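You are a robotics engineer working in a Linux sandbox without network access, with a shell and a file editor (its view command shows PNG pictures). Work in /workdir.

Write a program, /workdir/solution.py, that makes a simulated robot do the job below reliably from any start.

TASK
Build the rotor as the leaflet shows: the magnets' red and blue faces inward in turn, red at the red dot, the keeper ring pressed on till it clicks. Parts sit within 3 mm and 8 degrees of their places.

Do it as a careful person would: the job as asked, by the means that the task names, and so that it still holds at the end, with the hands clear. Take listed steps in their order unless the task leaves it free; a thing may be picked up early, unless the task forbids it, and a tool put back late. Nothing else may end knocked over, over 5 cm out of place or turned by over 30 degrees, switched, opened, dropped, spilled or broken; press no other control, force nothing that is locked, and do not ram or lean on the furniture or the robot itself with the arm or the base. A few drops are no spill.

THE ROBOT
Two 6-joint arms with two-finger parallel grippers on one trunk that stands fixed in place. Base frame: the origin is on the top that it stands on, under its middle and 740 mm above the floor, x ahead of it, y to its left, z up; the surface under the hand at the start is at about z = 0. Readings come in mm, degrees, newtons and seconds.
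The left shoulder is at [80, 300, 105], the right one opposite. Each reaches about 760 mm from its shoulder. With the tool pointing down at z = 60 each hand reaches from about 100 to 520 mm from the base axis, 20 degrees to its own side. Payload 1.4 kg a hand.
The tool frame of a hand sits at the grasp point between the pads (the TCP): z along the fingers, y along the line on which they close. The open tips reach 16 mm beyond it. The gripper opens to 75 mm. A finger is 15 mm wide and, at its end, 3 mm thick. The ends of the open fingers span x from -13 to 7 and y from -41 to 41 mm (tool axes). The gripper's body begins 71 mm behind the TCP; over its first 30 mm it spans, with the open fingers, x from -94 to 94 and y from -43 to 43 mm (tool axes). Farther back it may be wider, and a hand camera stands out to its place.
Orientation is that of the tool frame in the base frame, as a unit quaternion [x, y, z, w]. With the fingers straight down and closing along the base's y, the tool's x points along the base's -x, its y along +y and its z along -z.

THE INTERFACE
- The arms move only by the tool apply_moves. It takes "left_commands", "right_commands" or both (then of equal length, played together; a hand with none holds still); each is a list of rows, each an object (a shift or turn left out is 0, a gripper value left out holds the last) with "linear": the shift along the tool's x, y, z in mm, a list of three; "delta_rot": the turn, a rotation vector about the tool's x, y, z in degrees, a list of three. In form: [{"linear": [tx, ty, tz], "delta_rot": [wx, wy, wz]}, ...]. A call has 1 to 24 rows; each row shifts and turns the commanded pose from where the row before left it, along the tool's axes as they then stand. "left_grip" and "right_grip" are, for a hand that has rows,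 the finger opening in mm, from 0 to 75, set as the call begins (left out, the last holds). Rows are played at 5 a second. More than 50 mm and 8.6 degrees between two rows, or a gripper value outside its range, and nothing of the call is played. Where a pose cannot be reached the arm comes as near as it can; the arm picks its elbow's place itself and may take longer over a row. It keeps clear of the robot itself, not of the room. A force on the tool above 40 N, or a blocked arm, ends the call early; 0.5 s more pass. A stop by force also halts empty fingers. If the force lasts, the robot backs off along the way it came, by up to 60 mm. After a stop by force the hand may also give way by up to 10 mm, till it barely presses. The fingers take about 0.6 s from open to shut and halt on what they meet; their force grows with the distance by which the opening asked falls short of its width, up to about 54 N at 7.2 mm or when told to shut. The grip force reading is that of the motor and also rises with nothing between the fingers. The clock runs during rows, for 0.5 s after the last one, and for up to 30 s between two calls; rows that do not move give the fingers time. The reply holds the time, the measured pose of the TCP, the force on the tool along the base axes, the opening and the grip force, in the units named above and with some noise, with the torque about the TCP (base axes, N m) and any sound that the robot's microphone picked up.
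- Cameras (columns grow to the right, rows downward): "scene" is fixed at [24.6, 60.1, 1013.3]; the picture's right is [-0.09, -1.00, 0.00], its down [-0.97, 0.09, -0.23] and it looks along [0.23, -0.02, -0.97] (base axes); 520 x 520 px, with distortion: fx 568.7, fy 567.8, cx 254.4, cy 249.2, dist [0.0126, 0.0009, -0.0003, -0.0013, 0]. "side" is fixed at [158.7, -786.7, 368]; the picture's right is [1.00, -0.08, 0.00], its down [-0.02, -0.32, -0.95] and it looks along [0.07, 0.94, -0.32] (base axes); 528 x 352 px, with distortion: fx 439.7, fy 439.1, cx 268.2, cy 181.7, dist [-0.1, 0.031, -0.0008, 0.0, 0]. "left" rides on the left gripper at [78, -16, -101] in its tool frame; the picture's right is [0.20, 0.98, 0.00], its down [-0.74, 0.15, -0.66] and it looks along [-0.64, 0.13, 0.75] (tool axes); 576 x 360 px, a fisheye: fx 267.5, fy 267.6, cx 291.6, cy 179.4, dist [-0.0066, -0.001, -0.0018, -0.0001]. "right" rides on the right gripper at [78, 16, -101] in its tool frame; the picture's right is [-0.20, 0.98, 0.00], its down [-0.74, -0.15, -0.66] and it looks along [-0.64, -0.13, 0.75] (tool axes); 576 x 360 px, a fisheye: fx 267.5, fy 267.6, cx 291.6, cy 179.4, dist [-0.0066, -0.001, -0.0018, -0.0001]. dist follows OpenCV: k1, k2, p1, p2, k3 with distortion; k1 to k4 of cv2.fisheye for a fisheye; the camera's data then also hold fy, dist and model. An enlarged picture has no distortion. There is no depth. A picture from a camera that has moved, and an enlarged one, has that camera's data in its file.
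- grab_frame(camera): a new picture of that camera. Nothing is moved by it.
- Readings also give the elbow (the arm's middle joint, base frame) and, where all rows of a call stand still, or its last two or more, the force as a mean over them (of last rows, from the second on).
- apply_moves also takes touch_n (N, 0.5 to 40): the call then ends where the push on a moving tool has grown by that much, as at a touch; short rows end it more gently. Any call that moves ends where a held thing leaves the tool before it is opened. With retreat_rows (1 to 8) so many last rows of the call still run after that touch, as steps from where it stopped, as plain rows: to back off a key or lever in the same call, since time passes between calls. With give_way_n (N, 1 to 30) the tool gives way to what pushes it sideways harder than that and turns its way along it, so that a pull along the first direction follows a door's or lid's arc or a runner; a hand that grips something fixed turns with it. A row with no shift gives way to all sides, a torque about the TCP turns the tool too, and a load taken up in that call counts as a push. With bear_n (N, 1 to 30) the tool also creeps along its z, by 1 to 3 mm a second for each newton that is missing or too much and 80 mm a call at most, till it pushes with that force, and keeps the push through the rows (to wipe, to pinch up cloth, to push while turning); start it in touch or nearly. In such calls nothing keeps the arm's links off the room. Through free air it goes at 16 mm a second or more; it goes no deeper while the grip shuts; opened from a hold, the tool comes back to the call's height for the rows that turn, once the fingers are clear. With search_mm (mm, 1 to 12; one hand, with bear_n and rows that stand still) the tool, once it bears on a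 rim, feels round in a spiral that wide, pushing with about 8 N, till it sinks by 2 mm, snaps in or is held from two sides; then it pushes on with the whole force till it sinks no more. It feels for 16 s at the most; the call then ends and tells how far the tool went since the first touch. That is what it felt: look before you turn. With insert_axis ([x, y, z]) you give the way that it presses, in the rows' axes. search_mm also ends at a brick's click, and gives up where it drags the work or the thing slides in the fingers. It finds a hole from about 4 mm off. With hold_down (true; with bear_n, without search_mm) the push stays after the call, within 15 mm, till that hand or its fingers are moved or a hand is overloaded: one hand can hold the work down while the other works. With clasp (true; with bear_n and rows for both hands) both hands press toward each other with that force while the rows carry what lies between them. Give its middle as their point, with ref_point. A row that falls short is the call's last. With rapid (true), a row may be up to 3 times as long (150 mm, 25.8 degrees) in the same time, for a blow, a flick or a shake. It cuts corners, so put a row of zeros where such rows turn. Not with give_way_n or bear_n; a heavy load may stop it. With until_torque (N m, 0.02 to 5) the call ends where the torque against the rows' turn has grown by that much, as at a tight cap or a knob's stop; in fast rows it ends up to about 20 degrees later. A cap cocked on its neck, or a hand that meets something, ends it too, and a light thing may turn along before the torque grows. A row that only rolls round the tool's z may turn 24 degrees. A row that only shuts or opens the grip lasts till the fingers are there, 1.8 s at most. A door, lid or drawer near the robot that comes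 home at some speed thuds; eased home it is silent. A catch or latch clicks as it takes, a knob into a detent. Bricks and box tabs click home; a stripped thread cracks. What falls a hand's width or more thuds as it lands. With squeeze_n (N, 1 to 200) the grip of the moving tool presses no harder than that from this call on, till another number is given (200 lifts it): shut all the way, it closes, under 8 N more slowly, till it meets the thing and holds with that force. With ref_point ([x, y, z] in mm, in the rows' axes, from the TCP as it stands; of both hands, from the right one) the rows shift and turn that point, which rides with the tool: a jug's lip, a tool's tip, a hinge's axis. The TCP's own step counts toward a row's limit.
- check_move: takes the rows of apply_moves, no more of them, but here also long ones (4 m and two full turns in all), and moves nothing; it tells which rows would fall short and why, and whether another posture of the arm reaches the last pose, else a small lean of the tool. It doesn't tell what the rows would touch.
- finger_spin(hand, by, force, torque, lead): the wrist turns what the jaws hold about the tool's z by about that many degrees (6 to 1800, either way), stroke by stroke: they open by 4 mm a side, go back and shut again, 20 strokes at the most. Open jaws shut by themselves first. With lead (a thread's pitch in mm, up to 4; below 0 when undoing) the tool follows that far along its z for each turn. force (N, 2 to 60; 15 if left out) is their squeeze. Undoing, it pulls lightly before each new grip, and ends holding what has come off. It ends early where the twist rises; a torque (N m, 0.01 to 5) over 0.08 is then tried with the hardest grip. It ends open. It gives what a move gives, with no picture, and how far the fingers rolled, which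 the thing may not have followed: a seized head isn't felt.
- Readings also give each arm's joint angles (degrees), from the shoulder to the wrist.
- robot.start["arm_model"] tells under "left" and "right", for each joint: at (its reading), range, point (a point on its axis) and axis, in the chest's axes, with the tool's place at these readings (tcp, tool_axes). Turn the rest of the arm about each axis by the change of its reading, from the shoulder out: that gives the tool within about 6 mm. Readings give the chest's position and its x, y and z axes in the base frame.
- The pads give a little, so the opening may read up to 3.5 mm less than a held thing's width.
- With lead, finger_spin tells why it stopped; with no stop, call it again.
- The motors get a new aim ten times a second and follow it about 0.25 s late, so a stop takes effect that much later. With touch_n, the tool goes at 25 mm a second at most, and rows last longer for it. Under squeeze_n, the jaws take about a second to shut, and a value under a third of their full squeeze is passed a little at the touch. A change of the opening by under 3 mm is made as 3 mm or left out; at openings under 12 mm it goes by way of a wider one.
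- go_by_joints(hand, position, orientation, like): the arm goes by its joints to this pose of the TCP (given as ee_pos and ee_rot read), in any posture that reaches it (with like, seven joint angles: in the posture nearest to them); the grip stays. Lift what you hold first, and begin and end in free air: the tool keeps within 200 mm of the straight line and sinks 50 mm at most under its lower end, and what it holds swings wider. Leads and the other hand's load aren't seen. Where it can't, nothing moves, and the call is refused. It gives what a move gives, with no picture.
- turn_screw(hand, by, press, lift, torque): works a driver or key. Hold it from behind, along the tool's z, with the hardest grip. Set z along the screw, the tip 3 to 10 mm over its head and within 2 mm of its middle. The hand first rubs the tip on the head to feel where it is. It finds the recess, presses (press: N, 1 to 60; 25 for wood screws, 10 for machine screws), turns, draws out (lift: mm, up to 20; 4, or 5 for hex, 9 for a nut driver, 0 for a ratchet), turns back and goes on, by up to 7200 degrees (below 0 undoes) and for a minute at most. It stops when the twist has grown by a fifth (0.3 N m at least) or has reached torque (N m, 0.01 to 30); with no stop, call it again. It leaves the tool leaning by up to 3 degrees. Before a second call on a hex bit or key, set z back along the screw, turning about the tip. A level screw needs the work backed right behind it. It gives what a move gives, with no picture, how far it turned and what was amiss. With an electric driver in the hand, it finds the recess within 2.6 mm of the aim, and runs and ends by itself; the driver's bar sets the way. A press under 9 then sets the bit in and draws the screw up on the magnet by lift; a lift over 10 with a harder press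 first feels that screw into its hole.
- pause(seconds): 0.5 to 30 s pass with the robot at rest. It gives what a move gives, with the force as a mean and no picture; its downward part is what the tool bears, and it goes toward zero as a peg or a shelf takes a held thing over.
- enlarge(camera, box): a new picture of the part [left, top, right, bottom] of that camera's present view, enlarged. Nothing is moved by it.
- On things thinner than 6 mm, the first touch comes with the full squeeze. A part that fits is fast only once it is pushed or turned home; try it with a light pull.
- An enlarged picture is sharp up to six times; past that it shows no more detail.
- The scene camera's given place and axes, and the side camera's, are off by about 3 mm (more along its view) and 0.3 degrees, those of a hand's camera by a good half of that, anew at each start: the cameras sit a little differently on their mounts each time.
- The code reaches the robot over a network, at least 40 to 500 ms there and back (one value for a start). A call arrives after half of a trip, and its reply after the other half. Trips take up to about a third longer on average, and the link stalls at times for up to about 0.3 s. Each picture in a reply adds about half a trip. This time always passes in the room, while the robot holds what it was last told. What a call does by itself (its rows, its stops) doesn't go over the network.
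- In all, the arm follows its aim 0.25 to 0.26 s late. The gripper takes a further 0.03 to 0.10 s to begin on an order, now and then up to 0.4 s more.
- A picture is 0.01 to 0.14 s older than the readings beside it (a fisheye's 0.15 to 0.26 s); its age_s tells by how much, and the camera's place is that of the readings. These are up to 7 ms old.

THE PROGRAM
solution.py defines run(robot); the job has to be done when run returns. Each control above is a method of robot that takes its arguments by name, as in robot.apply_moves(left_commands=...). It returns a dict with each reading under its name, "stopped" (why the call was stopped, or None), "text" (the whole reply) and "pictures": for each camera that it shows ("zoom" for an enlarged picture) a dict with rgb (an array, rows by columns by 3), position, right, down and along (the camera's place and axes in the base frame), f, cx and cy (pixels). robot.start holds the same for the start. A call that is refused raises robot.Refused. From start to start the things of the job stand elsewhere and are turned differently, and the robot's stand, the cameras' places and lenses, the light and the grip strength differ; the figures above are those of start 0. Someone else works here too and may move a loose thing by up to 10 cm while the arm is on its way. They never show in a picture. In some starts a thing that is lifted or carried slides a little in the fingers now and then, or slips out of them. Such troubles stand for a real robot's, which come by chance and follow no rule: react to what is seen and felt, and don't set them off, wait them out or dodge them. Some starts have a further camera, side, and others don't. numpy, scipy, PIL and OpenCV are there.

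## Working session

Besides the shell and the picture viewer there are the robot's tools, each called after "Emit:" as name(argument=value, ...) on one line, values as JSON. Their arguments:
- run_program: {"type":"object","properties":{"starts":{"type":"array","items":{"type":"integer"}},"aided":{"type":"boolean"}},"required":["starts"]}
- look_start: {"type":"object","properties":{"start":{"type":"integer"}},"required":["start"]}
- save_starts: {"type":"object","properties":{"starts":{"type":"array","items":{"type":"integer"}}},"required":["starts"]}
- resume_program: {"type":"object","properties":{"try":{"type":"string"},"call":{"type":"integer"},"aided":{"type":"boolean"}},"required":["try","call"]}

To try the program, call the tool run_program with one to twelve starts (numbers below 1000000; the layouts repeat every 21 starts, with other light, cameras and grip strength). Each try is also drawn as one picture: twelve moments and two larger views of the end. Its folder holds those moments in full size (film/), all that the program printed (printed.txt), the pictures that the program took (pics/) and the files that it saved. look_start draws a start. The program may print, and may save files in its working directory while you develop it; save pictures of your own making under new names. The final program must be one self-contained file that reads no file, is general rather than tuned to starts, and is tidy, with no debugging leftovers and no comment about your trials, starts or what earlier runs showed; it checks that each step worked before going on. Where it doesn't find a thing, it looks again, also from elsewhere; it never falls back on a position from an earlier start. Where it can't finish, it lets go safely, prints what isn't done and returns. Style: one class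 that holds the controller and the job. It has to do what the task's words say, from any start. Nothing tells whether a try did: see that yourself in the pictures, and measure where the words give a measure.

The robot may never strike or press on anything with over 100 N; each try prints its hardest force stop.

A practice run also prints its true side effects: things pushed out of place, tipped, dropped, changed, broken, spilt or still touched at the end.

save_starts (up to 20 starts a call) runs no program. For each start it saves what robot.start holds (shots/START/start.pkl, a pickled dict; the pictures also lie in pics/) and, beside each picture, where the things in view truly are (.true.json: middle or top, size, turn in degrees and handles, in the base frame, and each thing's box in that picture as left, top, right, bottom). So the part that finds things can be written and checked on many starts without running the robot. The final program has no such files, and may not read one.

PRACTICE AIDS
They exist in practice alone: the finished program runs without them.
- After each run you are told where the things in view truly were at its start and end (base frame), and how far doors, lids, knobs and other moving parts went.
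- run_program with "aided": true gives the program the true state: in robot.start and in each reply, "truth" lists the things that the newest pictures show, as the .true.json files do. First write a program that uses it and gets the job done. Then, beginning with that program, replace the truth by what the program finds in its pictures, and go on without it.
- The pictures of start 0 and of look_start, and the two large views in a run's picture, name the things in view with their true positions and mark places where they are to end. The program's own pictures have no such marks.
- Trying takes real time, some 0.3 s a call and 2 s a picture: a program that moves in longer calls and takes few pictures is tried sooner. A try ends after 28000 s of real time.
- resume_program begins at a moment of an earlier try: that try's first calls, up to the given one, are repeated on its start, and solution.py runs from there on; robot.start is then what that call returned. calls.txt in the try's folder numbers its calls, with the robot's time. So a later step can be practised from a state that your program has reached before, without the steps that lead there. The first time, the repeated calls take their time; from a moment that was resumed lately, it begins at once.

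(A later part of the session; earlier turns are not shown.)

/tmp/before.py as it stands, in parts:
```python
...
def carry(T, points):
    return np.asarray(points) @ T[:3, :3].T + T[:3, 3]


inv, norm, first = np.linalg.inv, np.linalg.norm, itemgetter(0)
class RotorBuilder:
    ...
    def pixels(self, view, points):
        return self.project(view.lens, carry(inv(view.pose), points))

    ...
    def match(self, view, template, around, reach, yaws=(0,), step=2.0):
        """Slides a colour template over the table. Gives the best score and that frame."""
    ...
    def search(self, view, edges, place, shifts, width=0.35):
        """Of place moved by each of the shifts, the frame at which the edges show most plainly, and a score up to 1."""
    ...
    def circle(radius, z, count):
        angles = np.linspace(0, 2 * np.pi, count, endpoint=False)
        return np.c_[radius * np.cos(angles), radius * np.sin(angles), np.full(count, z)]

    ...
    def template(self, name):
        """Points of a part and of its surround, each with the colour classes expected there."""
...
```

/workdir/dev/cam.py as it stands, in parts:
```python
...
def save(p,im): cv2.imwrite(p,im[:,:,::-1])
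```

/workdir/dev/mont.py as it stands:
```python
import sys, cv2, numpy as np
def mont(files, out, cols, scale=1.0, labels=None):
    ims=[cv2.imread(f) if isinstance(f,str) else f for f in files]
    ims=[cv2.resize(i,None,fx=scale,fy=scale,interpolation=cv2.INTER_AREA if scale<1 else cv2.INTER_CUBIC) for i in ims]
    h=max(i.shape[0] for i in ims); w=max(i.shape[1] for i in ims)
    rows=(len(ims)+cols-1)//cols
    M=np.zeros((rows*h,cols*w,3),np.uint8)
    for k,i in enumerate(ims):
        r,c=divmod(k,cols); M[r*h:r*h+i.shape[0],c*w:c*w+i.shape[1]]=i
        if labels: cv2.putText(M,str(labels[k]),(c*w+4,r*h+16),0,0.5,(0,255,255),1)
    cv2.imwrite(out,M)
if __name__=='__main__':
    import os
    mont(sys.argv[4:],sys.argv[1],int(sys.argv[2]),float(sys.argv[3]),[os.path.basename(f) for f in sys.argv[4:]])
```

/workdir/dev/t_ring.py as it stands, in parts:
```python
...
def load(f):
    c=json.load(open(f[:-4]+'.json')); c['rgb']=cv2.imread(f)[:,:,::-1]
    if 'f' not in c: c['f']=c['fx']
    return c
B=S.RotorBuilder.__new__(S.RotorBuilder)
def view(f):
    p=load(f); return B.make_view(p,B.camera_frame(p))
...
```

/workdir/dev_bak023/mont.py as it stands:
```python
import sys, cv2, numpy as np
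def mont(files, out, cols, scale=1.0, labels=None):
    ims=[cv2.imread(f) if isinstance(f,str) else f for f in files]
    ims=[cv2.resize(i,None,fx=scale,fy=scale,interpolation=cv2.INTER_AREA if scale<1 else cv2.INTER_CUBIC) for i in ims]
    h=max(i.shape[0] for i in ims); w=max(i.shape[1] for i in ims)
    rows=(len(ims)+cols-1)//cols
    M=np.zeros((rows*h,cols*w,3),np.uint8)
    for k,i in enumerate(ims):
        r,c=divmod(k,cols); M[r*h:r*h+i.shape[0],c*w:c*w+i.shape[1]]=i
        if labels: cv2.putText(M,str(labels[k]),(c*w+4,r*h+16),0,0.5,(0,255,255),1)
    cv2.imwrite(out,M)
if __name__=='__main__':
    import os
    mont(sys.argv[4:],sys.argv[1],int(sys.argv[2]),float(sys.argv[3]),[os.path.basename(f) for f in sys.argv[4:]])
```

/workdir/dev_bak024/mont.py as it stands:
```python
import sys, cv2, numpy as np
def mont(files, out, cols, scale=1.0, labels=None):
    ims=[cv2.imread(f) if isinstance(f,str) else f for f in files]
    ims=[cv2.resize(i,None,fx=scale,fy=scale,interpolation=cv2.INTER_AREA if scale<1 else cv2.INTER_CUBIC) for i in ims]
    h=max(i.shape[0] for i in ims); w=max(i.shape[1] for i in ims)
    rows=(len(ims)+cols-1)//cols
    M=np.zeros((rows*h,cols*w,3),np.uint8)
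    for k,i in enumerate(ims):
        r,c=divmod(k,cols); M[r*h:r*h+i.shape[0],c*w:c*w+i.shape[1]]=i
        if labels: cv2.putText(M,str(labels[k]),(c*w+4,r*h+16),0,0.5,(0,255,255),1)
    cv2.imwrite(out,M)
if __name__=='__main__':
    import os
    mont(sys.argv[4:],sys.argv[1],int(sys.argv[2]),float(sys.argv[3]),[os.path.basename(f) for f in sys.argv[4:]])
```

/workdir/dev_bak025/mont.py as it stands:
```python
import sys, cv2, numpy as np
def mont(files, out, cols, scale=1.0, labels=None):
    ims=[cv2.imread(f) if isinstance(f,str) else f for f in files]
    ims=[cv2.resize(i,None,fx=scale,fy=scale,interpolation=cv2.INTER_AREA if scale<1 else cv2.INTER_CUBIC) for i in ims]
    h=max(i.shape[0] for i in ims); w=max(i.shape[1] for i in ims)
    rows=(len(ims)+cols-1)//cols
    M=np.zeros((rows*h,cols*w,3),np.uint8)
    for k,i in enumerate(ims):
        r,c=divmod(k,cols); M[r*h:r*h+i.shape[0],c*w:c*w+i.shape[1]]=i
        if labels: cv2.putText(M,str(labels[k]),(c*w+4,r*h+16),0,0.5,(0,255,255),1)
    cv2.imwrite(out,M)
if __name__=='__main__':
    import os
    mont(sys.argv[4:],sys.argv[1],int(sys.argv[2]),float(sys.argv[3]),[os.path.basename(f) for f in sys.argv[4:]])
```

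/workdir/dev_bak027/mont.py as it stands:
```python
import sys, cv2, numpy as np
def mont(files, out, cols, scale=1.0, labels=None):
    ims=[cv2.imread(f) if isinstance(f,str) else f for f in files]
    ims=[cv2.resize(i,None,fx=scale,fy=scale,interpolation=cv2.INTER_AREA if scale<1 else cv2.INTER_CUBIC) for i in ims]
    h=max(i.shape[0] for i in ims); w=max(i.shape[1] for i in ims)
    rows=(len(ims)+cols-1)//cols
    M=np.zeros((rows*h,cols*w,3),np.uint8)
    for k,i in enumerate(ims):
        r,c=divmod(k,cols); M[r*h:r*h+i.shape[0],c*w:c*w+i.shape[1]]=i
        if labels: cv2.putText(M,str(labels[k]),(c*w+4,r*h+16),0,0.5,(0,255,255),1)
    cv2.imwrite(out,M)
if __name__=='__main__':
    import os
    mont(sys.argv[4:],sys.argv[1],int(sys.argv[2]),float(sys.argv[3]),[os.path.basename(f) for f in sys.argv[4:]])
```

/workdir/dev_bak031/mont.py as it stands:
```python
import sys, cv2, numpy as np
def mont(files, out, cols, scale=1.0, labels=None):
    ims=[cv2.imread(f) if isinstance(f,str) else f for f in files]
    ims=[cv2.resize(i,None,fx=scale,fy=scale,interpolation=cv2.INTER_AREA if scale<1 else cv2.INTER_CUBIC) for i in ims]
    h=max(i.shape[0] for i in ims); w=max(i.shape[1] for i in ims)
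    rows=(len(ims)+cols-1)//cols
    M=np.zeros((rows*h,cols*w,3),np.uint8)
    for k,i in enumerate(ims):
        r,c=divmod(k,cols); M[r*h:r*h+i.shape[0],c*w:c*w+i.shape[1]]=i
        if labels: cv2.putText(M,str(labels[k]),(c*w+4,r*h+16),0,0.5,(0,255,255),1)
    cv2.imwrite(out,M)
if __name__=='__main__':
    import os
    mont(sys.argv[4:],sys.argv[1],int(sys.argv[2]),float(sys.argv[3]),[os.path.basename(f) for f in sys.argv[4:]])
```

View /workdir/dev/m.png

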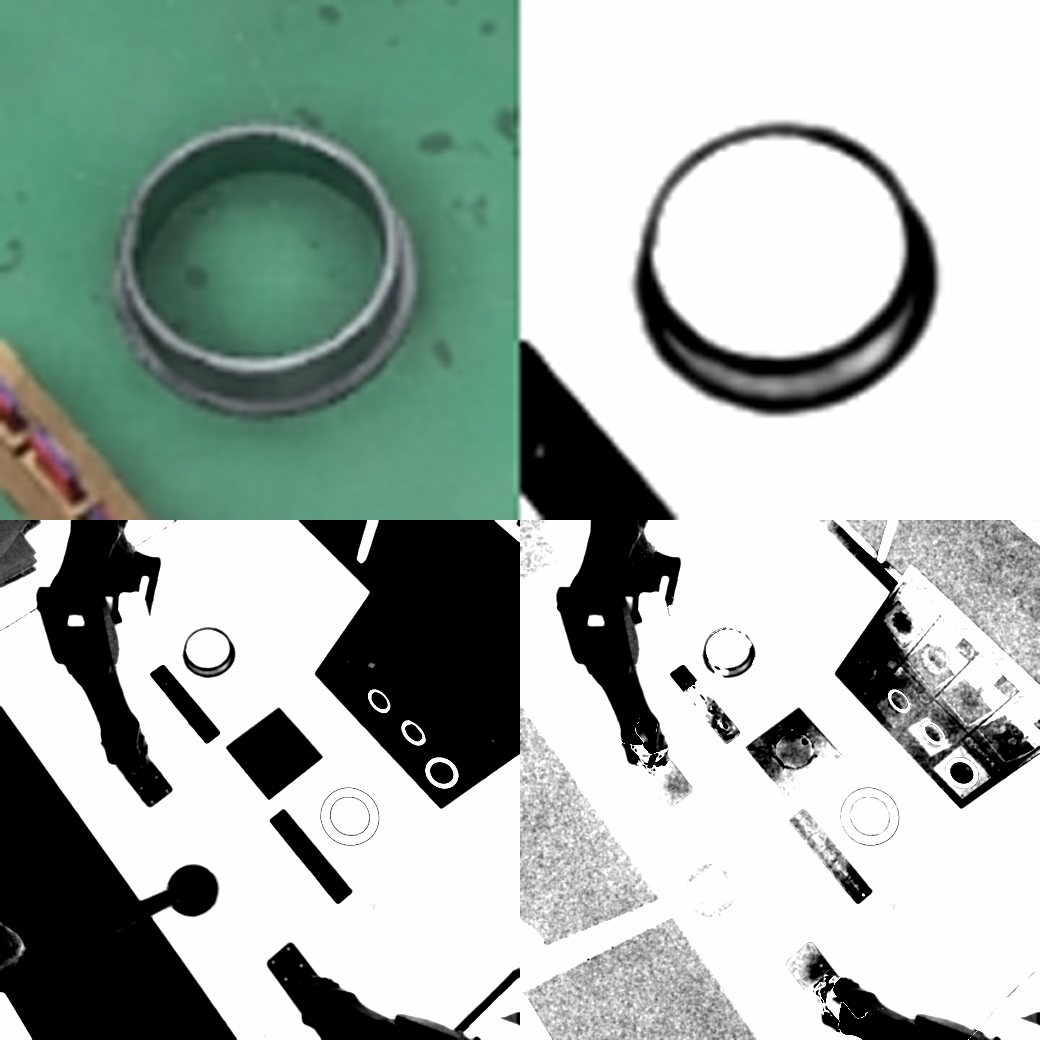

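```bash
cd /workdir && nproc && cat > dev/t_ring2.py <<'E'
import sys,glob,re,os,numpy as np,cv2
sys.path.insert(0,'dev')
from t_ring import *
from multiprocessing import Pool
cv2.setNumThreads(1)
dirs={}
for d in sorted(glob.glob('runs/*_start*')):
    s=int(d.split('_start')[1])
    f=sorted(glob.glob(d+'/pics/*_scene.png'))
    if len(f)>=5 and f[1].endswith('002_scene.png') and os.path.exists(f[1][:-4]+'.json'): dirs[s]=f
def work(s):
    f=dirs[s]; v=view(f[1]); out=[s]
    sj,J=B.match(v,B.template('jig'),(350,0),300,range(0,360,10),3.0)
    out+=[sj]
    for side in (1,-1):
        out+=[B.match(v,B.template('rack'),J[:2,3]+[0,side*260],200,range(-12,13,3))[0]]
    for n in ('ring','keeper'):
        v=view(f[1]); t=B.template(n)
        a,p=B.match(v,t,(350,0),520)
        m=np.zeros(v.clear.shape,np.float32)
        pts=np.vstack([S.carry(p,B.circle(68,z,16)) for z in (0,32)])
        cv2.fillConvexPoly(m,cv2.convexHull(B.pixels(v,pts).round().astype(np.int32)),1)
        v.classes[m>0]=[1,-1,-1,-1,-1,-1,1]
        b,q=B.match(v,t,(350,0),520)
        out+=[a,b,*p[:2,3],*q[:2,3]]
    return out
if __name__=='__main__':
    R=np.array(Pool(os.cpu_count()).map(work,sorted(dirs)))
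    np.save('dev/scores.npy',R)
    np.set_printoptions(suppress=True,precision=2,linewidth=170)
    print(len(R))
    for k,n in ((1,'jig'),(2,'rackL'),(3,'rackR'),(4,'ring'),(10,'keeper')):
        o=np.argsort(R[:,k])[:6]; print(n,'lowest',R[o,k],R[o,0].astype(int),'median',np.median(R[:,k]).round(2))
    for k,n in ((5,'ring false'),(11,'keeper false')):
        o=np.argsort(-R[:,k])[:6]; print(n,'highest',R[o,k],R[o,0].astype(int),R[o[0],k+3:k+5])
E
time python3 dev/t_ring2.py
```

```text
2
85
jig lowest [0.75 0.81 0.81 0.83 0.85 0.86] [14 25 16 69 41 11] median 0.94
rackL lowest [0.78 0.79 0.8  0.81 0.81 0.82] [67 40 35 64 25 77] median 0.91
rackR lowest [0.77 0.8  0.8  0.81 0.81 0.82] [66 67 40  7 25 35] median 0.91
ring lowest [0.62 0.66 0.66 0.72 0.73 0.74] [54 96 37 33 16 75] median 0.89
keeper lowest [0.87 0.99 0.99 0.99 0.99 1.  ] [14 35 67 66 11 50] median 1.0
ring false highest [0.54 0.54 0.54 0.54 0.54 0.53] [50  6 60 25 45 70] [ 542. -320.]
keeper false highest [0.15 0.12 0.12 0.12 0.11 0.1 ] [77 71 67 72 81 50] [ 620. -238.]
real	1m2.809s
user	1m57.899s
sys	0m3.401s
```

```bash
cd /workdir && cat > dev/t_ring3.py <<'E'
import sys; sys.path.insert(0,'dev')
from t_ring2 import *
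from mont import mont
R=np.load('dev/scores.npy'); ims=[];lab=[]
np.set_printoptions(suppress=True,precision=2,linewidth=170)
def crop(s,xy,score):
    v=view(dirs[s][1]); uv=B.pixels(v,np.array([[*xy,15.]]))[0].astype(int)
    a=np.pad(v.rgb[:,:,::-1].astype(np.uint8),((50,50),(50,50),(0,0)))[uv[1]:uv[1]+100,uv[0]:uv[0]+100]
    ims.append(a); lab.append('%d %.2f %s'%(s,score,xy))
for r in R[np.argsort(R[:,4])[:5]]: crop(int(r[0]),r[6:8],r[4])
for r in R[np.argsort(-R[:,5])[[0,1,2,3,4,6,10,15,25,40]]]: crop(int(r[0]),r[8:10],r[5])
mont(ims,'dev/m.png',5,2.4,lab)
print(np.sort(R[:,5])[::-1][::5]); print(np.sort(R[:,4])[::4])
E
python3 dev/t_ring3.py
```

```text
[0.54 0.53 0.53 0.53 0.52 0.52 0.52 0.52 0.52 0.52 0.51 0.51 0.51 0.51 0.51 0.51 0.5 ]
[0.62 0.73 0.79 0.81 0.82 0.83 0.84 0.86 0.86 0.87 0.89 0.9  0.9  0.91 0.91 0.92 0.93 0.94 0.94 0.94 0.95 0.97]
```

View /workdir/dev/m.png

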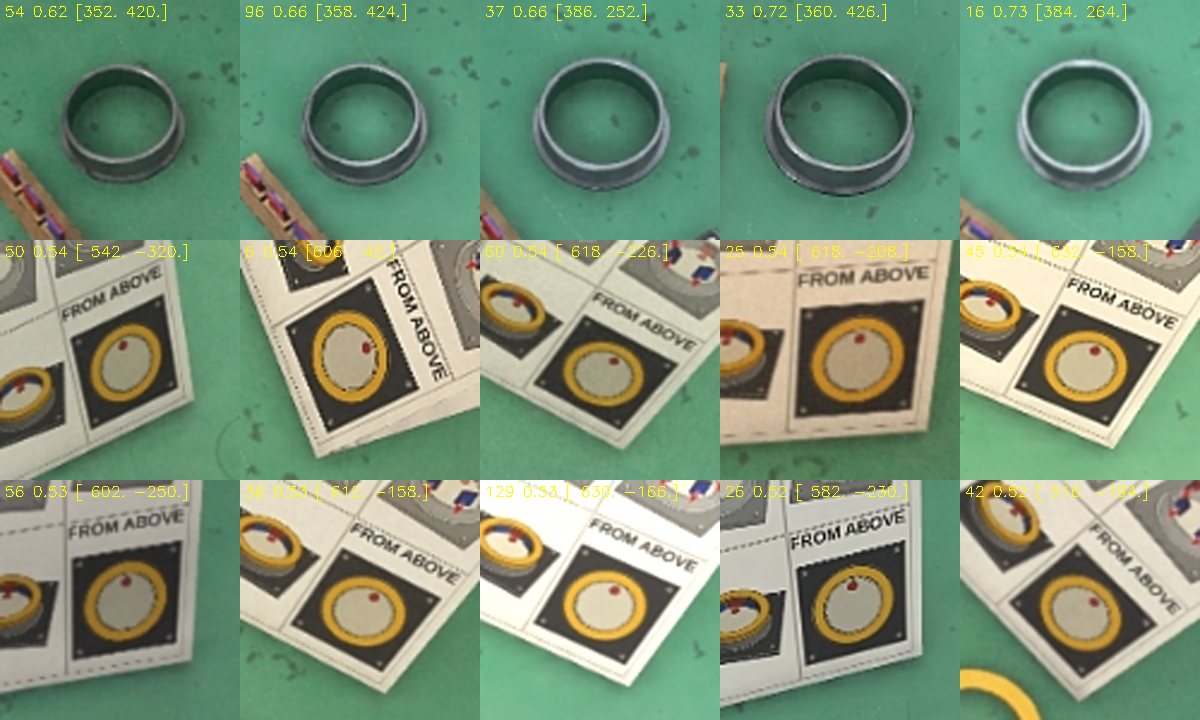

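```bash
cd /workdir && cat dev/x6.py | head -60; ls -d runs/026* runs/028* ; for d in runs/026* runs/028*; do echo $d $(ls $d/pics/*_scene.png | xargs -n1 basename | tr '\n' ' '); done; grep -n "GROUND\|green, yellow\|'scene'" dev/p[1-4]_*.py
```

```text
    def run(self):
        import random
        random.seed(int(self.reply['left_ee_pos'][0] * 1000 + self.reply['right_ee_pos'][1] * 77))
        try:
            if not RESUME:
                for arm in self.arms.values():
                    self.calibrate_camera(arm)
                self.persist(self.find_jig)
                for side in (1, -1):
                    self.persist(self.find_rack, side)
                for hand in ('right', 'left'):
                    self.meet_jig(self.arms[hand])
                self.persist(self.mount, RING)
                self.ring_on = True
                self.persist(self.plan_magnets)
            for pocket in ORDER[:4]:
                if pocket in self.filled: continue
                arm, grip, rack, slot, _ = self.plan[pocket]
                self.drops = {'magnet': [random.uniform(0.6, 1.0)] if slot in rack.magnets else []}
                self.persist(self.fit_magnet, pocket)
                self.log('DONE', pocket)
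            print('Fitted.')
        except Missed as reason:
            print('Not done:', reason, self.filled)
        self.park(*self.arms.values())
runs/026_start0
runs/026_start12
runs/026_start16
runs/026_start7
runs/028_start11
runs/028_start15
runs/028_start2
runs/028_start6
runs/026_start0 000_scene.png 002_scene.png 004_scene.png 006_scene.png 017_scene.png 021_scene.png 052_scene.png 082_scene.png 083_scene.png 086_scene.png 104_scene.png 107_scene.png 130_scene.png 133_scene.png 183_scene.png 184_scene.png 187_scene.png 204_scene.png 207_scene.png 227_scene.png 230_scene.png 282_scene.png 283_scene.png 286_scene.png 305_scene.png 306_scene.png 309_scene.png 330_scene.png 331_scene.png 336_scene.png 356_scene.png 357_scene.png 360_scene.png 380_scene.png 381_scene.png 386_scene.png
runs/026_start12 000_scene.png 002_scene.png 004_scene.png 006_scene.png 017_scene.png 021_scene.png 051_scene.png 081_scene.png 082_scene.png 085_scene.png 103_scene.png 109_scene.png 131_scene.png 132_scene.png 140_scene.png 159_scene.png 160_scene.png 163_scene.png 179_scene.png 182_scene.png 202_scene.png 207_scene.png 257_scene.png 258_scene.png 261_scene.png 277_scene.png 280_scene.png 301_scene.png 304_scene.png 357_scene.png 358_scene.png 361_scene.png 386_scene.png 387_scene.png 390_scene.png 410_scene.png 413_scene.png 439_scene.png 442_scene.png 460_scene.png 465_scene.png 484_scene.png 487_scene.png 523_scene.png 524_scene.png 530_scene.png 552_scene.png 555_scene.png 575_scene.png 578_scene.png 603_scene.png 606_scene.png 662_scene.png 663_scene.png 666_scene.png
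runs/026_start16 000_scene.png 002_scene.png 004_scene.png 006_scene.png 016_scene.png 023_scene.png 027_scene.png 052_scene.png 084_scene.png 085_scene.png 091_scene.png 152_scene.png 153_scene.png 158_scene.png 180_scene.png 183_scene.png 202_scene.png 205_scene.png 220_scene.png 225_scene.png 241_scene.png 244_scene.png 270_scene.png 271_scene.png 276_scene.png 325_scene.png 326_scene.png 331_scene.png 348_scene.png 351_scene.png 369_scene.png 372_scene.png 386_scene.png 391_scene.png 408_scene.png 411_scene.png 463_scene.png 464_scene.png 467_scene.png
runs/026_start7 000_scene.png 002_scene.png 004_scene.png 006_scene.png 016_scene.png 023_scene.png 027_scene.png 066_scene.png 096_scene.png 097_scene.png 100_scene.png 117_scene.png 120_scene.png 146_scene.png 154_scene.png 177_scene.png 185_scene.png 207_scene.png 214_scene.png 242_scene.png 243_scene.png 248_scene.png 306_scene.png 307_scene.png 314_scene.png 328_scene.png 331_scene.png 349_scene.png 354_scene.png 447_scene.png 448_scene.png 451_scene.png 467_scene.png 474_scene.png 496_scene.png 503_scene.png 521_scene.png 528_scene.png 546_scene.png 549_scene.png 577_scene.png 578_scene.png 585_scene.png 602_scene.png 605_scene.png 622_scene.png 629_scene.png 646_scene.png 649_scene.png 707_scene.png 708_scene.png 711_scene.png 727_scene.png 730_scene.png 745_scene.png 748_scene.png 769_scene.png 770_scene.png 773_scene.png 787_scene.png 790_scene.png 805_scene.png 808_scene.png 826_scene.png 831_scene.png
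runs/028_start11 000_scene.png 002_scene.png 004_scene.png 006_scene.png 016_scene.png 020_scene.png 034_scene.png 038_scene.png 059_scene.png 063_scene.png 066_scene.png 097_scene.png 140_scene.png 144_scene.png 165_scene.png 168_scene.png 171_scene.png 194_scene.png
runs/028_start15 000_scene.png 002_scene.png 004_scene.png 006_scene.png 016_scene.png 020_scene.png 041_scene.png 046_scene.png 051_scene.png 087_scene.png 124_scene.png 128_scene.png 141_scene.png 145_scene.png 148_scene.png 167_scene.png
runs/028_start2 000_scene.png 002_scene.png 004_scene.png 006_scene.png 016_scene.png 020_scene.png 039_scene.png 043_scene.png 046_scene.png 077_scene.png 124_scene.png 127_scene.png 142_scene.png 146_scene.png 149_scene.png 165_scene.png
runs/028_start6 000_scene.png 002_scene.png 004_scene.png 006_scene.png 017_scene.png 021_scene.png 040_scene.png 045_scene.png 088_scene.png 093_scene.png 109_scene.png 114_scene.png 119_scene.png 137_scene.png
dev/p1_head.py:55:GREEN, WHITE, RED, BLUE, WOOD, YELLOW, GROUND = np.eye(7)  # GROUND: whatever cannot be the steel ring
dev/p2_vision.py:43:        green, yellow = (-rg - 0.2) / 0.1, np.minimum((gb - 0.36) / 0.07, (rg + 0.12) / 0.08)
dev/p2_vision.py:51:            np.maximum(green, yellow)])
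dev/p2_vision.py:312:            parts = [(ring(54, RING_HEIGHT, 72), -2 * GROUND), (ring(60, FLANGE_HEIGHT, 48), -GROUND),
dev/p2_vision.py:313:                     (ring(22, 0, 24), GROUND), (ring(45, RING_HEIGHT, 36), GROUND),
dev/p2_vision.py:314:                     (ring(72, FLANGE_HEIGHT, 48), GROUND)]
dev/p3_motion.py:231:            picture = self.robot.grab_frame(camera='scene')['pictures']['scene']
dev/p3_motion.py:233:            lens = self.lenses['scene']
dev/p3_motion.py:235:            picture = self.robot.enlarge(camera='scene', box=box)['pictures']['zoom']
dev/p4_job.py:11:            change = abs(cv2.GaussianBlur(view.rgb - self.lenses['scene']['rgb'], (0, 0), 0.8)).max(2)
```

```bash
cd /workdir && head -30 runs/028_start2/printed.txt | cut -c1-160; echo; for d in runs/*; do n=$(grep -c "DROP.*ring\|drop.*ring" $d/printed.txt 2>/dev/null); [ "$n" != "0" ] && echo -n "$d:$n "; done; echo; cat dev/p5_dbg.py | head -70; grep -n "DBG" dev/p[1-4]_*.py | cut -c1-170 | head -40
```

```text
Mounted.

runs/002_start1: 
    # DEBUG
    npic = 0
    looks = []

    def log(self, *a):
        np.set_printoptions(suppress=True, precision=1, linewidth=200)
        with open('log.txt', 'a') as f:
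            print('[%5.0f p%d]' % (self.reply['time_s'], self.npic), *[('%.2f' % x if isinstance(x, (float, np.floating)) else x) for x in a], file=f)

    def dbg_call(self, aims, grip):
        self.ncall = getattr(self, 'ncall', 0) + 1
        std = ('ee_pos', 'ee_rot', 'wrist_force', 'moment', 'gripper_', 'joint angles', 'elbow', 'chest', 'time_s', 'joints allow', 'mean force', 'stopped', 'stops so far')
        extra = ['!!' + l for l in self.reply['text'].split('\n') if l and not any(k in l.split(':')[0] for k in std)]
        for h in aims:
            a = self.arms[h]; T = self.pose(a)
            self.log('  mv', h[0], len(aims[h]), 'tip', carry(T, TIP), 'tilt', rotvec(T[:3, :3] @ down(heading(-T[:, 0])).T)[:2], 'yaw %.1f' % heading(-T[:, 0]), 'w', a.width, 'F', self.reply[h + '_wrist_force'], self.reply['stopped'] or '', *extra)

    def dbg_look(self, arm, view):
        self.npic += 1
        self.looks.append(dict(n=self.npic, hand=arm and arm.name, lens={k: v for k, v in view.lens.items() if k != 'rgb'}, pose=view.pose, tool=arm and self.pose(arm), width=arm and arm.width,
                               shift=arm and arm.mount_fix, jig=self.jig, racks=pickle.dumps(self.racks), filled=set(self.filled), ring_on=self.ring_on, fits=[], time=self.reply['time_s']))
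        pickle.dump(self.looks[:-1] if self.npic % 5 else self.looks, open('looks.pkl', 'wb'))

    def dbg_fit(self, view, local, edges, seen, hit, miss, x, quality):
        im = view.rgb.astype(np.uint8)[:, :, ::-1]; s = 2 if view.lens.get('model') else 1.5
        im = cv2.resize(im, None, fx=s, fy=s, interpolation=cv2.INTER_CUBIC)
        m = cv2.resize(view.clear, im.shape[1::-1], interpolation=cv2.INTER_NEAREST).astype(np.uint8)
        cv2.drawContours(im, cv2.findContours(m, cv2.RETR_LIST, cv2.CHAIN_APPROX_NONE)[0], -1, (128, 128, 128), 1)
        st = seen.astype(int); st[np.flatnonzero(hit)[abs(miss) < 1.2]] = 2
        for u, k in zip(self.project(view.lens, carry(local, edges[:, :3])), st):
            if abs(u).max() < 3000:
                cv2.circle(im, tuple(int(v) for v in np.round((u + .5) * s - .5)), 1, [(255, 160, 0), (255, 0, 255), (0, 255, 255)][k], -1)
        n = len(self.looks[-1]['fits']) if self.looks else 0
        if self.looks: self.looks[-1]['fits'].append((local, x, quality))
        cv2.imwrite('fit_%03d_%d.jpg' % (self.npic, n), im, [cv2.IMWRITE_JPEG_QUALITY, 88])
        self.log('fit', x, 'q', quality, 'n', int(seen.sum()))

    def dbg_truth(self, what, near, r=70):
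        if 'truth' not in self.reply: return
        t = self.robot.grab_frame(camera='scene').get('truth') or []; self.npic += 1
        for x in t:
            if norm(np.array(x['centre'][:2]) - near[:2]) < r:
                self.log('   TRUTH', what, x['name'][:7], x['centre'], 'yaw', x.get('yaw'), 'tilt', x.get('tilt'), x.get('foot_top_z'))

    drops = {}

    def dbg_drop(self, arm, part, target):
        name = getattr(part, 'name', part)
        if self.drops.get(name):
            share = self.drops[name].pop(0)
            if share is None: return
            aims = self.route(arm, at_height(target, CLEAR), 20)
            k = max(1, int(round(share * (len(aims) - 1))))
            self.log('DROP', name, share)
            self.play({arm.name: aims[:k]})
            arm.load = None
            self.play({arm.name: (aims[k:] + aims[-1:] * 3)[:3]}, arm.width + 8)
            raise Missed('dropped on purpose')

    def dbg_side(self, points):
        lens = self.lenses.get('side')
        if lens:
            self.robot.enlarge(camera='side', box=self.box_round(lens, self.camera_frame(lens), points)); self.npic += 1

    def dbg_save(self, name):
        d = {k: v for k, v in self.__dict__.items() if k not in ('robot',)}
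        d['lenses'] = {k: dict(v, rgb=np.zeros(v['rgb'].shape[:2], bool)) for k, v in self.lenses.items()}
        d['reply'] = {k: v for k, v in self.reply.items() if k not in ('pictures', 'truth')}
        pickle.dump(d, open('state_%s_%d.pkl' % (name, self.robot.n), 'wb'))
        self.log('STATE', name, self.robot.n)
dev/p1_head.py:17:import pickle, time  #DBG
dev/p2_vision.py:148:        self.dbg_fit(view, local(x), edges, seen, hit, misses(x), x, quality)  #DBG
dev/p2_vision.py:157:        self.log('seek', *[x for s, q in sorted(fits, key=itemgetter(1))[-2:] for x in (q, s[:3, 3], s[2, :3] * 100)])  #DBG
dev/p3_motion.py:6:        self.robot = Counted(robot)  #DBG
dev/p3_motion.py:7:        if RESUME: return self.dbg_load()  #DBG
dev/p3_motion.py:99:            self.dbg_call(aims, grip)  #DBG
dev/p3_motion.py:157:            self.log('try', arm.name[0], count, (self.pose(arm) - target)[:3, 3], 'bias', arm.bias, 'fr', arm.friction * 10)  #DBG
dev/p3_motion.py:217:        self.dbg_look(arm, view)  #DBG
dev/p3_motion.py:237:        self.dbg_look(None, view)  #DBG
dev/p3_motion.py:261:        self.log('register', true[:3, 3] - self.pose(arm)[:3, 3], rotvec(true[:3, :3] @ self.pose(arm)[:3, :3].T))  #DBG
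dev/p4_job.py:24:            self.log('find', name, score, place[:3, 3])  #DBG
dev/p4_job.py:38:        self.log('jig', quality, self.jig[:3, 3], heading(self.jig[:, 0]))  #DBG
dev/p4_job.py:47:        self.log('rack', quality, rack.place[:3, 3], heading(rack.place[:, 0]), rack.magnets)  #DBG
dev/p4_job.py:64:        self.log('red_side', red.sum(), blue.sum(), red @ x / (red.sum() + 1e-6), blue @ x / (blue.sum() + 1e-6))  #DBG
dev/p4_job.py:135:        self.log('held', best[0], 'moved', (inv(held) @ best[1])[:3, 3], rotvec((inv(held) @ best[1])[:3, :3]))  #DBG
dev/p4_job.py:145:            self.log('line_up', miss, sighted)  #DBG
dev/p4_job.py:213:        self.log('plan', part.name, *[x for o in [min(options, key=first)] for x in (o[0], o[1].name, heading(o[3][:, 0]), heading(o[4][:, 0]))])  #DBG
dev/p4_job.py:227:        self.log('see', part.name, score, quality, seen[:3, 3] - place[:3, 3], tilt(seen))  #DBG
dev/p4_job.py:255:        self.log('on jig', part.name, off, tilt(place))  #DBG
dev/p4_job.py:265:            self.dbg_truth('lying', place[:3, 3], 40)  #DBG
dev/p4_job.py:276:        self.dbg_drop(arm, part, goal @ inv(held))  #DBG
dev/p4_job.py:278:        self.dbg_truth('free', self.jig[:3, 3], 20)  #DBG
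dev/p4_job.py:298:            self.log(part.name, 'at', (inv(goal) @ self.pose(arm) @ held)[:3, 3])  #DBG
dev/p4_job.py:340:        self.dbg_truth('pressed', self.jig[:3, 3], 20)  #DBG
dev/p4_job.py:376:        self.log('plan', *['%d:%s%d(%.0f)' % (ORDER[i], grips[cost[i, j].argmin()][0].name[0], grips[cost[i, j].argmin()][1], cost[i, j].min()) for i, j
dev/p4_job.py:412:        self.log('pocket', 0, 0.0, quality, (inv(place) @ _)[:3, 3])  #DBG
dev/p4_job.py:432:        self.dbg_drop(arm, 'magnet', goal @ inv(held))  #DBG
dev/p4_job.py:438:            self.log('mid', (inv(goal) @ self.pose(arm) @ held)[:3, 3])  #DBG
dev/p4_job.py:446:                self.log('low', (inv(goal) @ self.pose(arm) @ held)[:3, 3], tip_height(self.pose(arm)))  #DBG
dev/p4_job.py:449:            self.log('BLOCKED')  #DBG
dev/p4_job.py:462:            self.log('NOT SEATED')  #DBG
dev/p4_job.py:541:            self.log('stray', share.max(), spots[share.argmax()])  #DBG
dev/p4_job.py:642:            self.dbg_truth('stray', place[:3, 3], 18)  #DBG
dev/p4_job.py:644:            self.log('STRAY at', place[:3, 3], place[2, :3] * 100, 'w', width, 'tool', carry(tool, TIP), heading(-tool[:, 0]), tilt(tool), 'put', *(() i
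dev/p4_job.py:673:                self.log('MISSED', reason)  #DBG
dev/p4_job.py:674:                self.dbg_save('missed')  #DBG
dev/p4_job.py:690:            self.dbg_save('magnets')  #DBG
dev/p4_job.py:693:            self.dbg_save('keeper')  #DBG
```

```bash
cd /workdir && cp -r dev dev_bak035 && grep -l "DROP ring" runs/*/log.txt | tr '\n' ' '; echo; grep -h "DROP\|find ring\|TRUTH lying" runs/028_start2/log.txt | cut -c1-170; cat dev/x5.py | head -30; sed -n 1,30p dev/p4_job.py
```

```text
runs/020_start21/log.txt runs/020_start22/log.txt runs/020_start23/log.txt runs/020_start24/log.txt runs/020_start25/log.txt runs/020_start26/log.txt runs/021_start21/log.txt runs/021_start22/log.txt runs/021_start23/log.txt runs/021_start24/log.txt runs/021_start25/log.txt runs/028_start11/log.txt runs/028_start15/log.txt runs/028_start2/log.txt runs/028_start6/log.txt 
[   24 p9] find ring 0.86 [400. 284.   0.]
[   31 p11]    TRUTH lying steel r [396.0, 283.0, 15.0] yaw 35.00 tilt 0 [0.0, 30.0]
[   46 p12] DROP ring 0.89
[   60 p13] find ring 0.51 [ 576. -128.    0.]
[   60 p13] find ring 0.56 [310.  64.   0.]
[   66 p15]    TRUTH lying steel r [313.0, 69.0, 35.0] yaw -3.00 tilt 11 [6.0, 64.0]
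[   70 p17]    TRUTH lying steel r [313.0, 69.0, 35.0] yaw -3.00 tilt 11 [6.0, 64.0]
[  179 p40]    TRUTH lying keeper  [381.0, -209.0, 6.0] yaw -125.00 tilt 0 [0.0, 12.0]
[  191 p41] DROP keeper 0.52
[  212 p44]    TRUTH lying keeper  [349.0, -92.0, 12.0] yaw -114.00 tilt 6 [-2.0, 26.0]
[  217 p46]    TRUTH lying keeper  [349.0, -92.0, 12.0] yaw -114.00 tilt 6 [-2.0, 26.0]

    def run(self):
        import random
        random.seed(int(self.reply['left_ee_pos'][0] * 1000 + self.reply['right_ee_pos'][1] * 77))
        self.drops = {'ring': [random.uniform(0.45, 1.0)], 'keeper': [random.uniform(0.45, 1.0)]}
        try:
            for arm in self.arms.values():
                self.calibrate_camera(arm)
            self.persist(self.find_jig)
            for side in (1, -1):
                self.persist(self.find_rack, side)
            for hand in ('right', 'left'):
                self.meet_jig(self.arms[hand])
            self.persist(self.mount, RING)
            self.ring_on = True
            self.persist(self.plan_magnets)
            self.persist(self.fit_magnet, 0)
            self.persist(self.mount, KEEPER)
            print('Mounted.')
        except Missed as reason:
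            print('Not done:', reason)
        self.park(*self.arms.values())

    # ------------------------------------------------------------------ finding the parts

    def views(self, name):
        """Views of the table, each with the score that will do in it: from above, then from the hands."""
        self.park(*self.arms.values())
        view = self.look_down()
        yield view, 0.72
        if name == RING.name:
            # Fallen onto the grey jig, the ring still shows as what has changed since the start.
            change = abs(cv2.GaussianBlur(view.rgb - self.lenses['scene']['rgb'], (0, 0), 0.8)).max(2)
            view.classes[:, :, -1] = np.maximum(view.classes[:, :, -1], np.clip((12 - change) / 4, -1, 1))
            yield view, 0.38
        for arm in self.arms.values():
            for y, yaw in ((400, 30), (260, 0), (140, -30)):
                self.travel(arm, at_tip([290, arm.side * y, 150], arm.side * yaw, -15))
                yield self.look(arm), 0.75

    def find(self, name, around, reach, yaws=(0,), step=2.0):
        """The frame of a part on the table."""
        best = (-0.2, None)
        for view, enough in self.views(name):
            score, place = self.match(view, self.template(name), around, reach, yaws, step)
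            self.log('find', name, score, place[:3, 3])  #DBG
            best = max(best, (score - enough, place), key=first)
            if score > enough:
                break
        if best[1] is None:
            raise Missed(f'the {name} is not seen')
        return best[1]
```

```bash
cd /workdir && cat > dev/t_ring4.py <<'E'
import sys; sys.path.insert(0,'dev')
from t_ring2 import *
import ast
from mont import mont
def cases():
    out=[]
    for lg in sorted(glob.glob('runs/02[018]_*/log.txt')):
        L=open(lg).read().split('\n'); d=os.path.dirname(lg)
        pics=[f for f in sorted(glob.glob(d+'/pics/*.png')) if not os.path.basename(f).startswith('000')]
        dropped=False; seen=set()
        for i,l in enumerate(L):
            if 'DROP ring' in l: dropped=True
            if dropped and 'find ring' in l:
                n=int(re.search(r' p(\d+)\]',l).group(1))
                if n in seen or 'scene' not in pics[n-1]: continue
                seen.add(n)
                t=[m for m in L[i:i+60] if 'TRUTH' in m and 'steel' in m]
                if t: out.append((d,pics[n-1],ast.literal_eval(re.search(r'steel r (\[.*?\])',t[0]).group(1))))
    return out
ring=B.circle; G,GR=S.GREEN,S.GROUND
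def tpl(parts): return (np.vstack([p for p,_ in parts]),np.vstack([np.tile(w,(len(p),1)) for p,w in parts]))
T={'old':B.template('ring'),
   'green':tpl([(ring(54,30,72),-2*GR),(ring(60,3,48),-GR),(ring(22,0,24),G),(ring(45,30,36),G),(ring(72,3,48),G)]),
   'green2':tpl([(ring(54,30,72),-1.5*GR),(ring(60,3,48),-0.7*GR),(ring(22,0,24),G),(ring(45,30,48),G),(ring(72,3,60),G)])}
def blank(v,p):
    m=np.zeros(v.clear.shape,np.float32)
    pts=np.vstack([S.carry(p,B.circle(68,z,16)) for z in (0,32)])
    cv2.fillConvexPoly(m,cv2.convexHull(B.pixels(v,pts).round().astype(np.int32)),1)
    v.classes[m>0]=[1,-1,-1,-1,-1,-1,1]
def plain(s):
    out=[s]
    for t in T.values():
        v=view(dirs[s][1]); a,p=B.match(v,t,(350,0),520); blank(v,p); out+=[a,B.match(v,t,(350,0),520)[0]]
    return out
def drop(c):
    d,f,true=c; o='%s %s %s'%(d[5:],os.path.basename(f)[:3],true)
    for n,t in T.items():
        v=view(f); a,p=B.match(v,t,(350,0),520)
        o+=' | %s %.2f e%3d'%(n,a,np.linalg.norm(p[:2,3]-true[:2]))
        for ref in ('000','002'):
            v=view(f); r=view(d+'/pics/%s_scene.png'%ref)
            ch=abs(cv2.GaussianBlur(v.rgb-r.rgb,(0,0),0.8)).max(2)
            v.classes[:,:,[0,6]]=np.maximum(v.classes[:,:,[0,6]],np.clip((12-ch)/4,-1,1)[:,:,None])
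            a,p=B.match(v,t,(350,0),520); o+=' %.2f e%3d'%(a,np.linalg.norm(p[:2,3]-true[:2]))
    return o
if __name__=='__main__':
    np.set_printoptions(suppress=True,precision=2,linewidth=170)
    P=Pool(2); print('\n'.join(P.map(drop,cases())))
    R=np.array(P.map(plain,sorted(dirs)))
    for k,n in enumerate(T): print(n,np.sort(R[:,1+2*k])[:6],np.median(R[:,1+2*k]).round(2),'false',np.sort(R[:,2+2*k])[-4:])
E
time python3 dev/t_ring4.py
```

```text
020_start26 050 [362.0, 172.0, 20.0] | old 0.87 e 11 0.90 e 11 0.88 e 11 | green 0.87 e 11 0.90 e 11 0.88 e 11 | green2 0.87 e 11 0.91 e 11 0.90 e 11
021_start21 041 [332.0, 98.0, 31.0] | old 0.52 e352 0.41 e  6 0.39 e  6 | green 0.41 e  6 0.41 e  6 0.39 e  6 | green2 0.32 e  6 0.38 e  6 0.36 e  6
021_start22 039 [311.0, 112.0, 35.0] | old 0.51 e379 0.55 e  4 0.53 e  8 | green 0.40 e599 0.55 e  4 0.53 e  8 | green2 0.20 e400 0.45 e  4 0.39 e  6
021_start23 042 [351.0, 122.0, 29.0] | old 0.59 e  6 0.65 e  6 0.63 e  6 | green 0.59 e  6 0.65 e  6 0.63 e  6 | green2 0.54 e  6 0.63 e  6 0.61 e  6
021_start23 066 [340.0, 128.0, 29.0] | old 0.63 e  6 0.70 e  6 0.68 e  6 | green 0.63 e  6 0.70 e  6 0.68 e  6 | green2 0.57 e  6 0.67 e  6 0.65 e  6
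021_start24 041 [344.0, 145.0, 32.0] | old 0.51 e415 0.44 e 13 0.43 e  9 | green 0.40 e673 0.44 e 13 0.43 e  9 | green2 0.27 e 12 0.44 e 12 0.39 e  9
021_start25 041 [329.0, 43.0, 32.0] | old 0.54 e382 0.59 e 11 0.60 e 11 | green 0.48 e 11 0.59 e 11 0.60 e 11 | green2 0.33 e 11 0.50 e 11 0.51 e 11
028_start11 059 [336.0, 118.0, 29.0] | old 0.59 e  7 0.61 e  7 0.62 e  7 | green 0.59 e  7 0.61 e  7 0.62 e  7 | green2 0.50 e  7 0.56 e  5 0.57 e  7
028_start15 041 [353.0, 131.0, 28.0] | old 0.75 e 11 0.77 e 13 0.77 e 13 | green 0.75 e 11 0.77 e 13 0.77 e 13 | green2 0.68 e 11 0.73 e 13 0.73 e 13
028_start2 039 [313.0, 69.0, 35.0] | old 0.51 e328 0.56 e  5 0.55 e  5 | green 0.39 e  3 0.56 e  5 0.55 e  5 | green2 0.27 e459 0.44 e  4 0.43 e  4
028_start6 040 [320.0, 80.0, 25.0] | old 0.54 e288 0.75 e  8 0.71 e  8 | green 0.39 e 25 0.75 e  8 0.71 e  8 | green2 0.19 e415 0.66 e 10 0.60 e  8
old [0.62 0.66 0.66 0.72 0.73 0.74] 0.89 false [0.54 0.54 0.54 0.54]
green [0.62 0.66 0.66 0.72 0.73 0.74] 0.89 false [0.45 0.45 0.47 0.48]
green2 [0.67 0.71 0.71 0.75 0.76 0.77] 0.9 false [0.31 0.32 0.33 0.36]
real	1m18.853s
user	2m21.277s
sys	0m7.941s
```

Emit:
save_starts(starts=[1000,1001,1002,1003,1004,1005,1006,1007,1008,1009,1010,1011,1012,1013,1014,1015,1016,1017,1018,1019])

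```text
shots/1000: start.pkl, pics/000_scene.true.json, pics/000_right.true.json, pics/000_left.true.json, pics/000_side.true.json
shots/1001: start.pkl, pics/000_scene.true.json, pics/000_right.true.json, pics/000_left.true.json, pics/000_side.true.json
shots/1002: start.pkl, pics/000_scene.true.json, pics/000_right.true.json, pics/000_left.true.json, pics/000_side.true.json
shots/1003: start.pkl, pics/000_scene.true.json, pics/000_right.true.json, pics/000_left.true.json, pics/000_side.true.json
shots/1004: start.pkl, pics/000_scene.true.json, pics/000_right.true.json, pics/000_left.true.json, pics/000_side.true.json
shots/1005: start.pkl, pics/000_scene.true.json, pics/000_right.true.json, pics/000_left.true.json, pics/000_side.true.json
shots/1006: start.pkl, pics/000_scene.true.json, pics/000_right.true.json, pics/000_left.true.json, pics/000_side.true.json
shots/1007: start.pkl, pics/000_scene.true.json, pics/000_right.true.json, pics/000_left.true.json, pics/000_side.true.json
shots/1008: start.pkl, pics/000_scene.true.json, pics/000_right.true.json, pics/000_left.true.json, pics/000_side.true.json
shots/1009: start.pkl, pics/000_scene.true.json, pics/000_right.true.json, pics/000_left.true.json, pics/000_side.true.json
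shots/1010: start.pkl, pics/000_scene.true.json, pics/000_right.true.json, pics/000_left.true.json, pics/000_side.true.json
shots/1011: start.pkl, pics/000_scene.true.json, pics/000_right.true.json, pics/000_left.true.json, pics/000_side.true.json
shots/1012: start.pkl, pics/000_scene.true.json, pics/000_right.true.json, pics/000_left.true.json, pics/000_side.true.json
shots/1013: start.pkl, pics/000_scene.true.json, pics/000_right.true.json, pics/000_left.true.json, pics/000_side.true.json
shots/1014: start.pkl, pics/000_scene.true.json, pics/000_right.true.json, pics/000_left.true.json, pics/000_side.true.json
shots/1015: start.pkl, pics/000_scene.true.json, pics/000_right.true.json, pics/000_left.true.json, pics/000_side.true.json
shots/1016: start.pkl, pics/000_scene.true.json, pics/000_right.true.json, pics/000_left.true.json, pics/000_side.true.json
shots/1017: start.pkl, pics/000_scene.true.json, pics/000_right.true.json, pics/000_left.true.json, pics/000_side.true.json
shots/1018: start.pkl, pics/000_scene.true.json, pics/000_right.true.json, pics/000_left.true.json, pics/000_side.true.json
shots/1019: start.pkl, pics/000_scene.true.json, pics/000_right.true.json, pics/000_left.true.json, pics/000_side.true.json
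```

Emit:
save_starts(starts=[1020,1021,1022,1023,1024,1025,1026,1027,1028,1029,1030,1031,1032,1033,1034,1035,1036,1037,1038,1039])

```text
shots/1020: start.pkl, pics/000_scene.true.json, pics/000_right.true.json, pics/000_left.true.json, pics/000_side.true.json
shots/1021: start.pkl, pics/000_scene.true.json, pics/000_right.true.json, pics/000_left.true.json, pics/000_side.true.json
shots/1022: start.pkl, pics/000_scene.true.json, pics/000_right.true.json, pics/000_left.true.json, pics/000_side.true.json
shots/1023: start.pkl, pics/000_scene.true.json, pics/000_right.true.json, pics/000_left.true.json, pics/000_side.true.json
shots/1024: start.pkl, pics/000_scene.true.json, pics/000_right.true.json, pics/000_left.true.json, pics/000_side.true.json
shots/1025: start.pkl, pics/000_scene.true.json, pics/000_right.true.json, pics/000_left.true.json, pics/000_side.true.json
shots/1026: start.pkl, pics/000_scene.true.json, pics/000_right.true.json, pics/000_left.true.json, pics/000_side.true.json
shots/1027: start.pkl, pics/000_scene.true.json, pics/000_right.true.json, pics/000_left.true.json, pics/000_side.true.json
shots/1028: start.pkl, pics/000_scene.true.json, pics/000_right.true.json, pics/000_left.true.json, pics/000_side.true.json
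shots/1029: start.pkl, pics/000_scene.true.json, pics/000_right.true.json, pics/000_left.true.json, pics/000_side.true.json
shots/1030: start.pkl, pics/000_scene.true.json, pics/000_right.true.json, pics/000_left.true.json, pics/000_side.true.json
shots/1031: start.pkl, pics/000_scene.true.json, pics/000_right.true.json, pics/000_left.true.json, pics/000_side.true.json
shots/1032: start.pkl, pics/000_scene.true.json, pics/000_right.true.json, pics/000_left.true.json, pics/000_side.true.json
shots/1033: start.pkl, pics/000_scene.true.json, pics/000_right.true.json, pics/000_left.true.json, pics/000_side.true.json
shots/1034: start.pkl, pics/000_scene.true.json, pics/000_right.true.json, pics/000_left.true.json, pics/000_side.true.json
shots/1035: start.pkl, pics/000_scene.true.json, pics/000_right.true.json, pics/000_left.true.json, pics/000_side.true.json
shots/1036: start.pkl, pics/000_scene.true.json, pics/000_right.true.json, pics/000_left.true.json, pics/000_side.true.json
shots/1037: start.pkl, pics/000_scene.true.json, pics/000_right.true.json, pics/000_left.true.json, pics/000_side.true.json
shots/1038: start.pkl, pics/000_scene.true.json, pics/000_right.true.json, pics/000_left.true.json, pics/000_side.true.json
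shots/1039: start.pkl, pics/000_scene.true.json, pics/000_right.true.json, pics/000_left.true.json, pics/000_side.true.json
```

Emit:
save_starts(starts=[1040,1041,1042,1043,1044,1045,1046,1047,1048,1049,1050,1051,1052,1053,1054,1055,1056,1057,1058,1059])

```text
shots/1040: start.pkl, pics/000_scene.true.json, pics/000_right.true.json, pics/000_left.true.json, pics/000_side.true.json
shots/1041: start.pkl, pics/000_scene.true.json, pics/000_right.true.json, pics/000_left.true.json, pics/000_side.true.json
shots/1042: start.pkl, pics/000_scene.true.json, pics/000_right.true.json, pics/000_left.true.json, pics/000_side.true.json
shots/1043: start.pkl, pics/000_scene.true.json, pics/000_right.true.json, pics/000_left.true.json, pics/000_side.true.json
shots/1044: start.pkl, pics/000_scene.true.json, pics/000_right.true.json, pics/000_left.true.json, pics/000_side.true.json
shots/1045: start.pkl, pics/000_scene.true.json, pics/000_right.true.json, pics/000_left.true.json, pics/000_side.true.json
shots/1046: start.pkl, pics/000_scene.true.json, pics/000_right.true.json, pics/000_left.true.json, pics/000_side.true.json
shots/1047: start.pkl, pics/000_scene.true.json, pics/000_right.true.json, pics/000_left.true.json, pics/000_side.true.json
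shots/1048: start.pkl, pics/000_scene.true.json, pics/000_right.true.json, pics/000_left.true.json, pics/000_side.true.json
shots/1049: start.pkl, pics/000_scene.true.json, pics/000_right.true.json, pics/000_left.true.json, pics/000_side.true.json
shots/1050: start.pkl, pics/000_scene.true.json, pics/000_right.true.json, pics/000_left.true.json, pics/000_side.true.json
shots/1051: start.pkl, pics/000_scene.true.json, pics/000_right.true.json, pics/000_left.true.json, pics/000_side.true.json
shots/1052: start.pkl, pics/000_scene.true.json, pics/000_right.true.json, pics/000_left.true.json, pics/000_side.true.json
shots/1053: start.pkl, pics/000_scene.true.json, pics/000_right.true.json, pics/000_left.true.json, pics/000_side.true.json
shots/1054: start.pkl, pics/000_scene.true.json, pics/000_right.true.json, pics/000_left.true.json, pics/000_side.true.json
shots/1055: start.pkl, pics/000_scene.true.json, pics/000_right.true.json, pics/000_left.true.json, pics/000_side.true.json
shots/1056: start.pkl, pics/000_scene.true.json, pics/000_right.true.json, pics/000_left.true.json, pics/000_side.true.json
shots/1057: start.pkl, pics/000_scene.true.json, pics/000_right.true.json, pics/000_left.true.json, pics/000_side.true.json
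shots/1058: start.pkl, pics/000_scene.true.json, pics/000_right.true.json, pics/000_left.true.json, pics/000_side.true.json
shots/1059: start.pkl, pics/000_scene.true.json, pics/000_right.true.json, pics/000_left.true.json, pics/000_side.true.json
```

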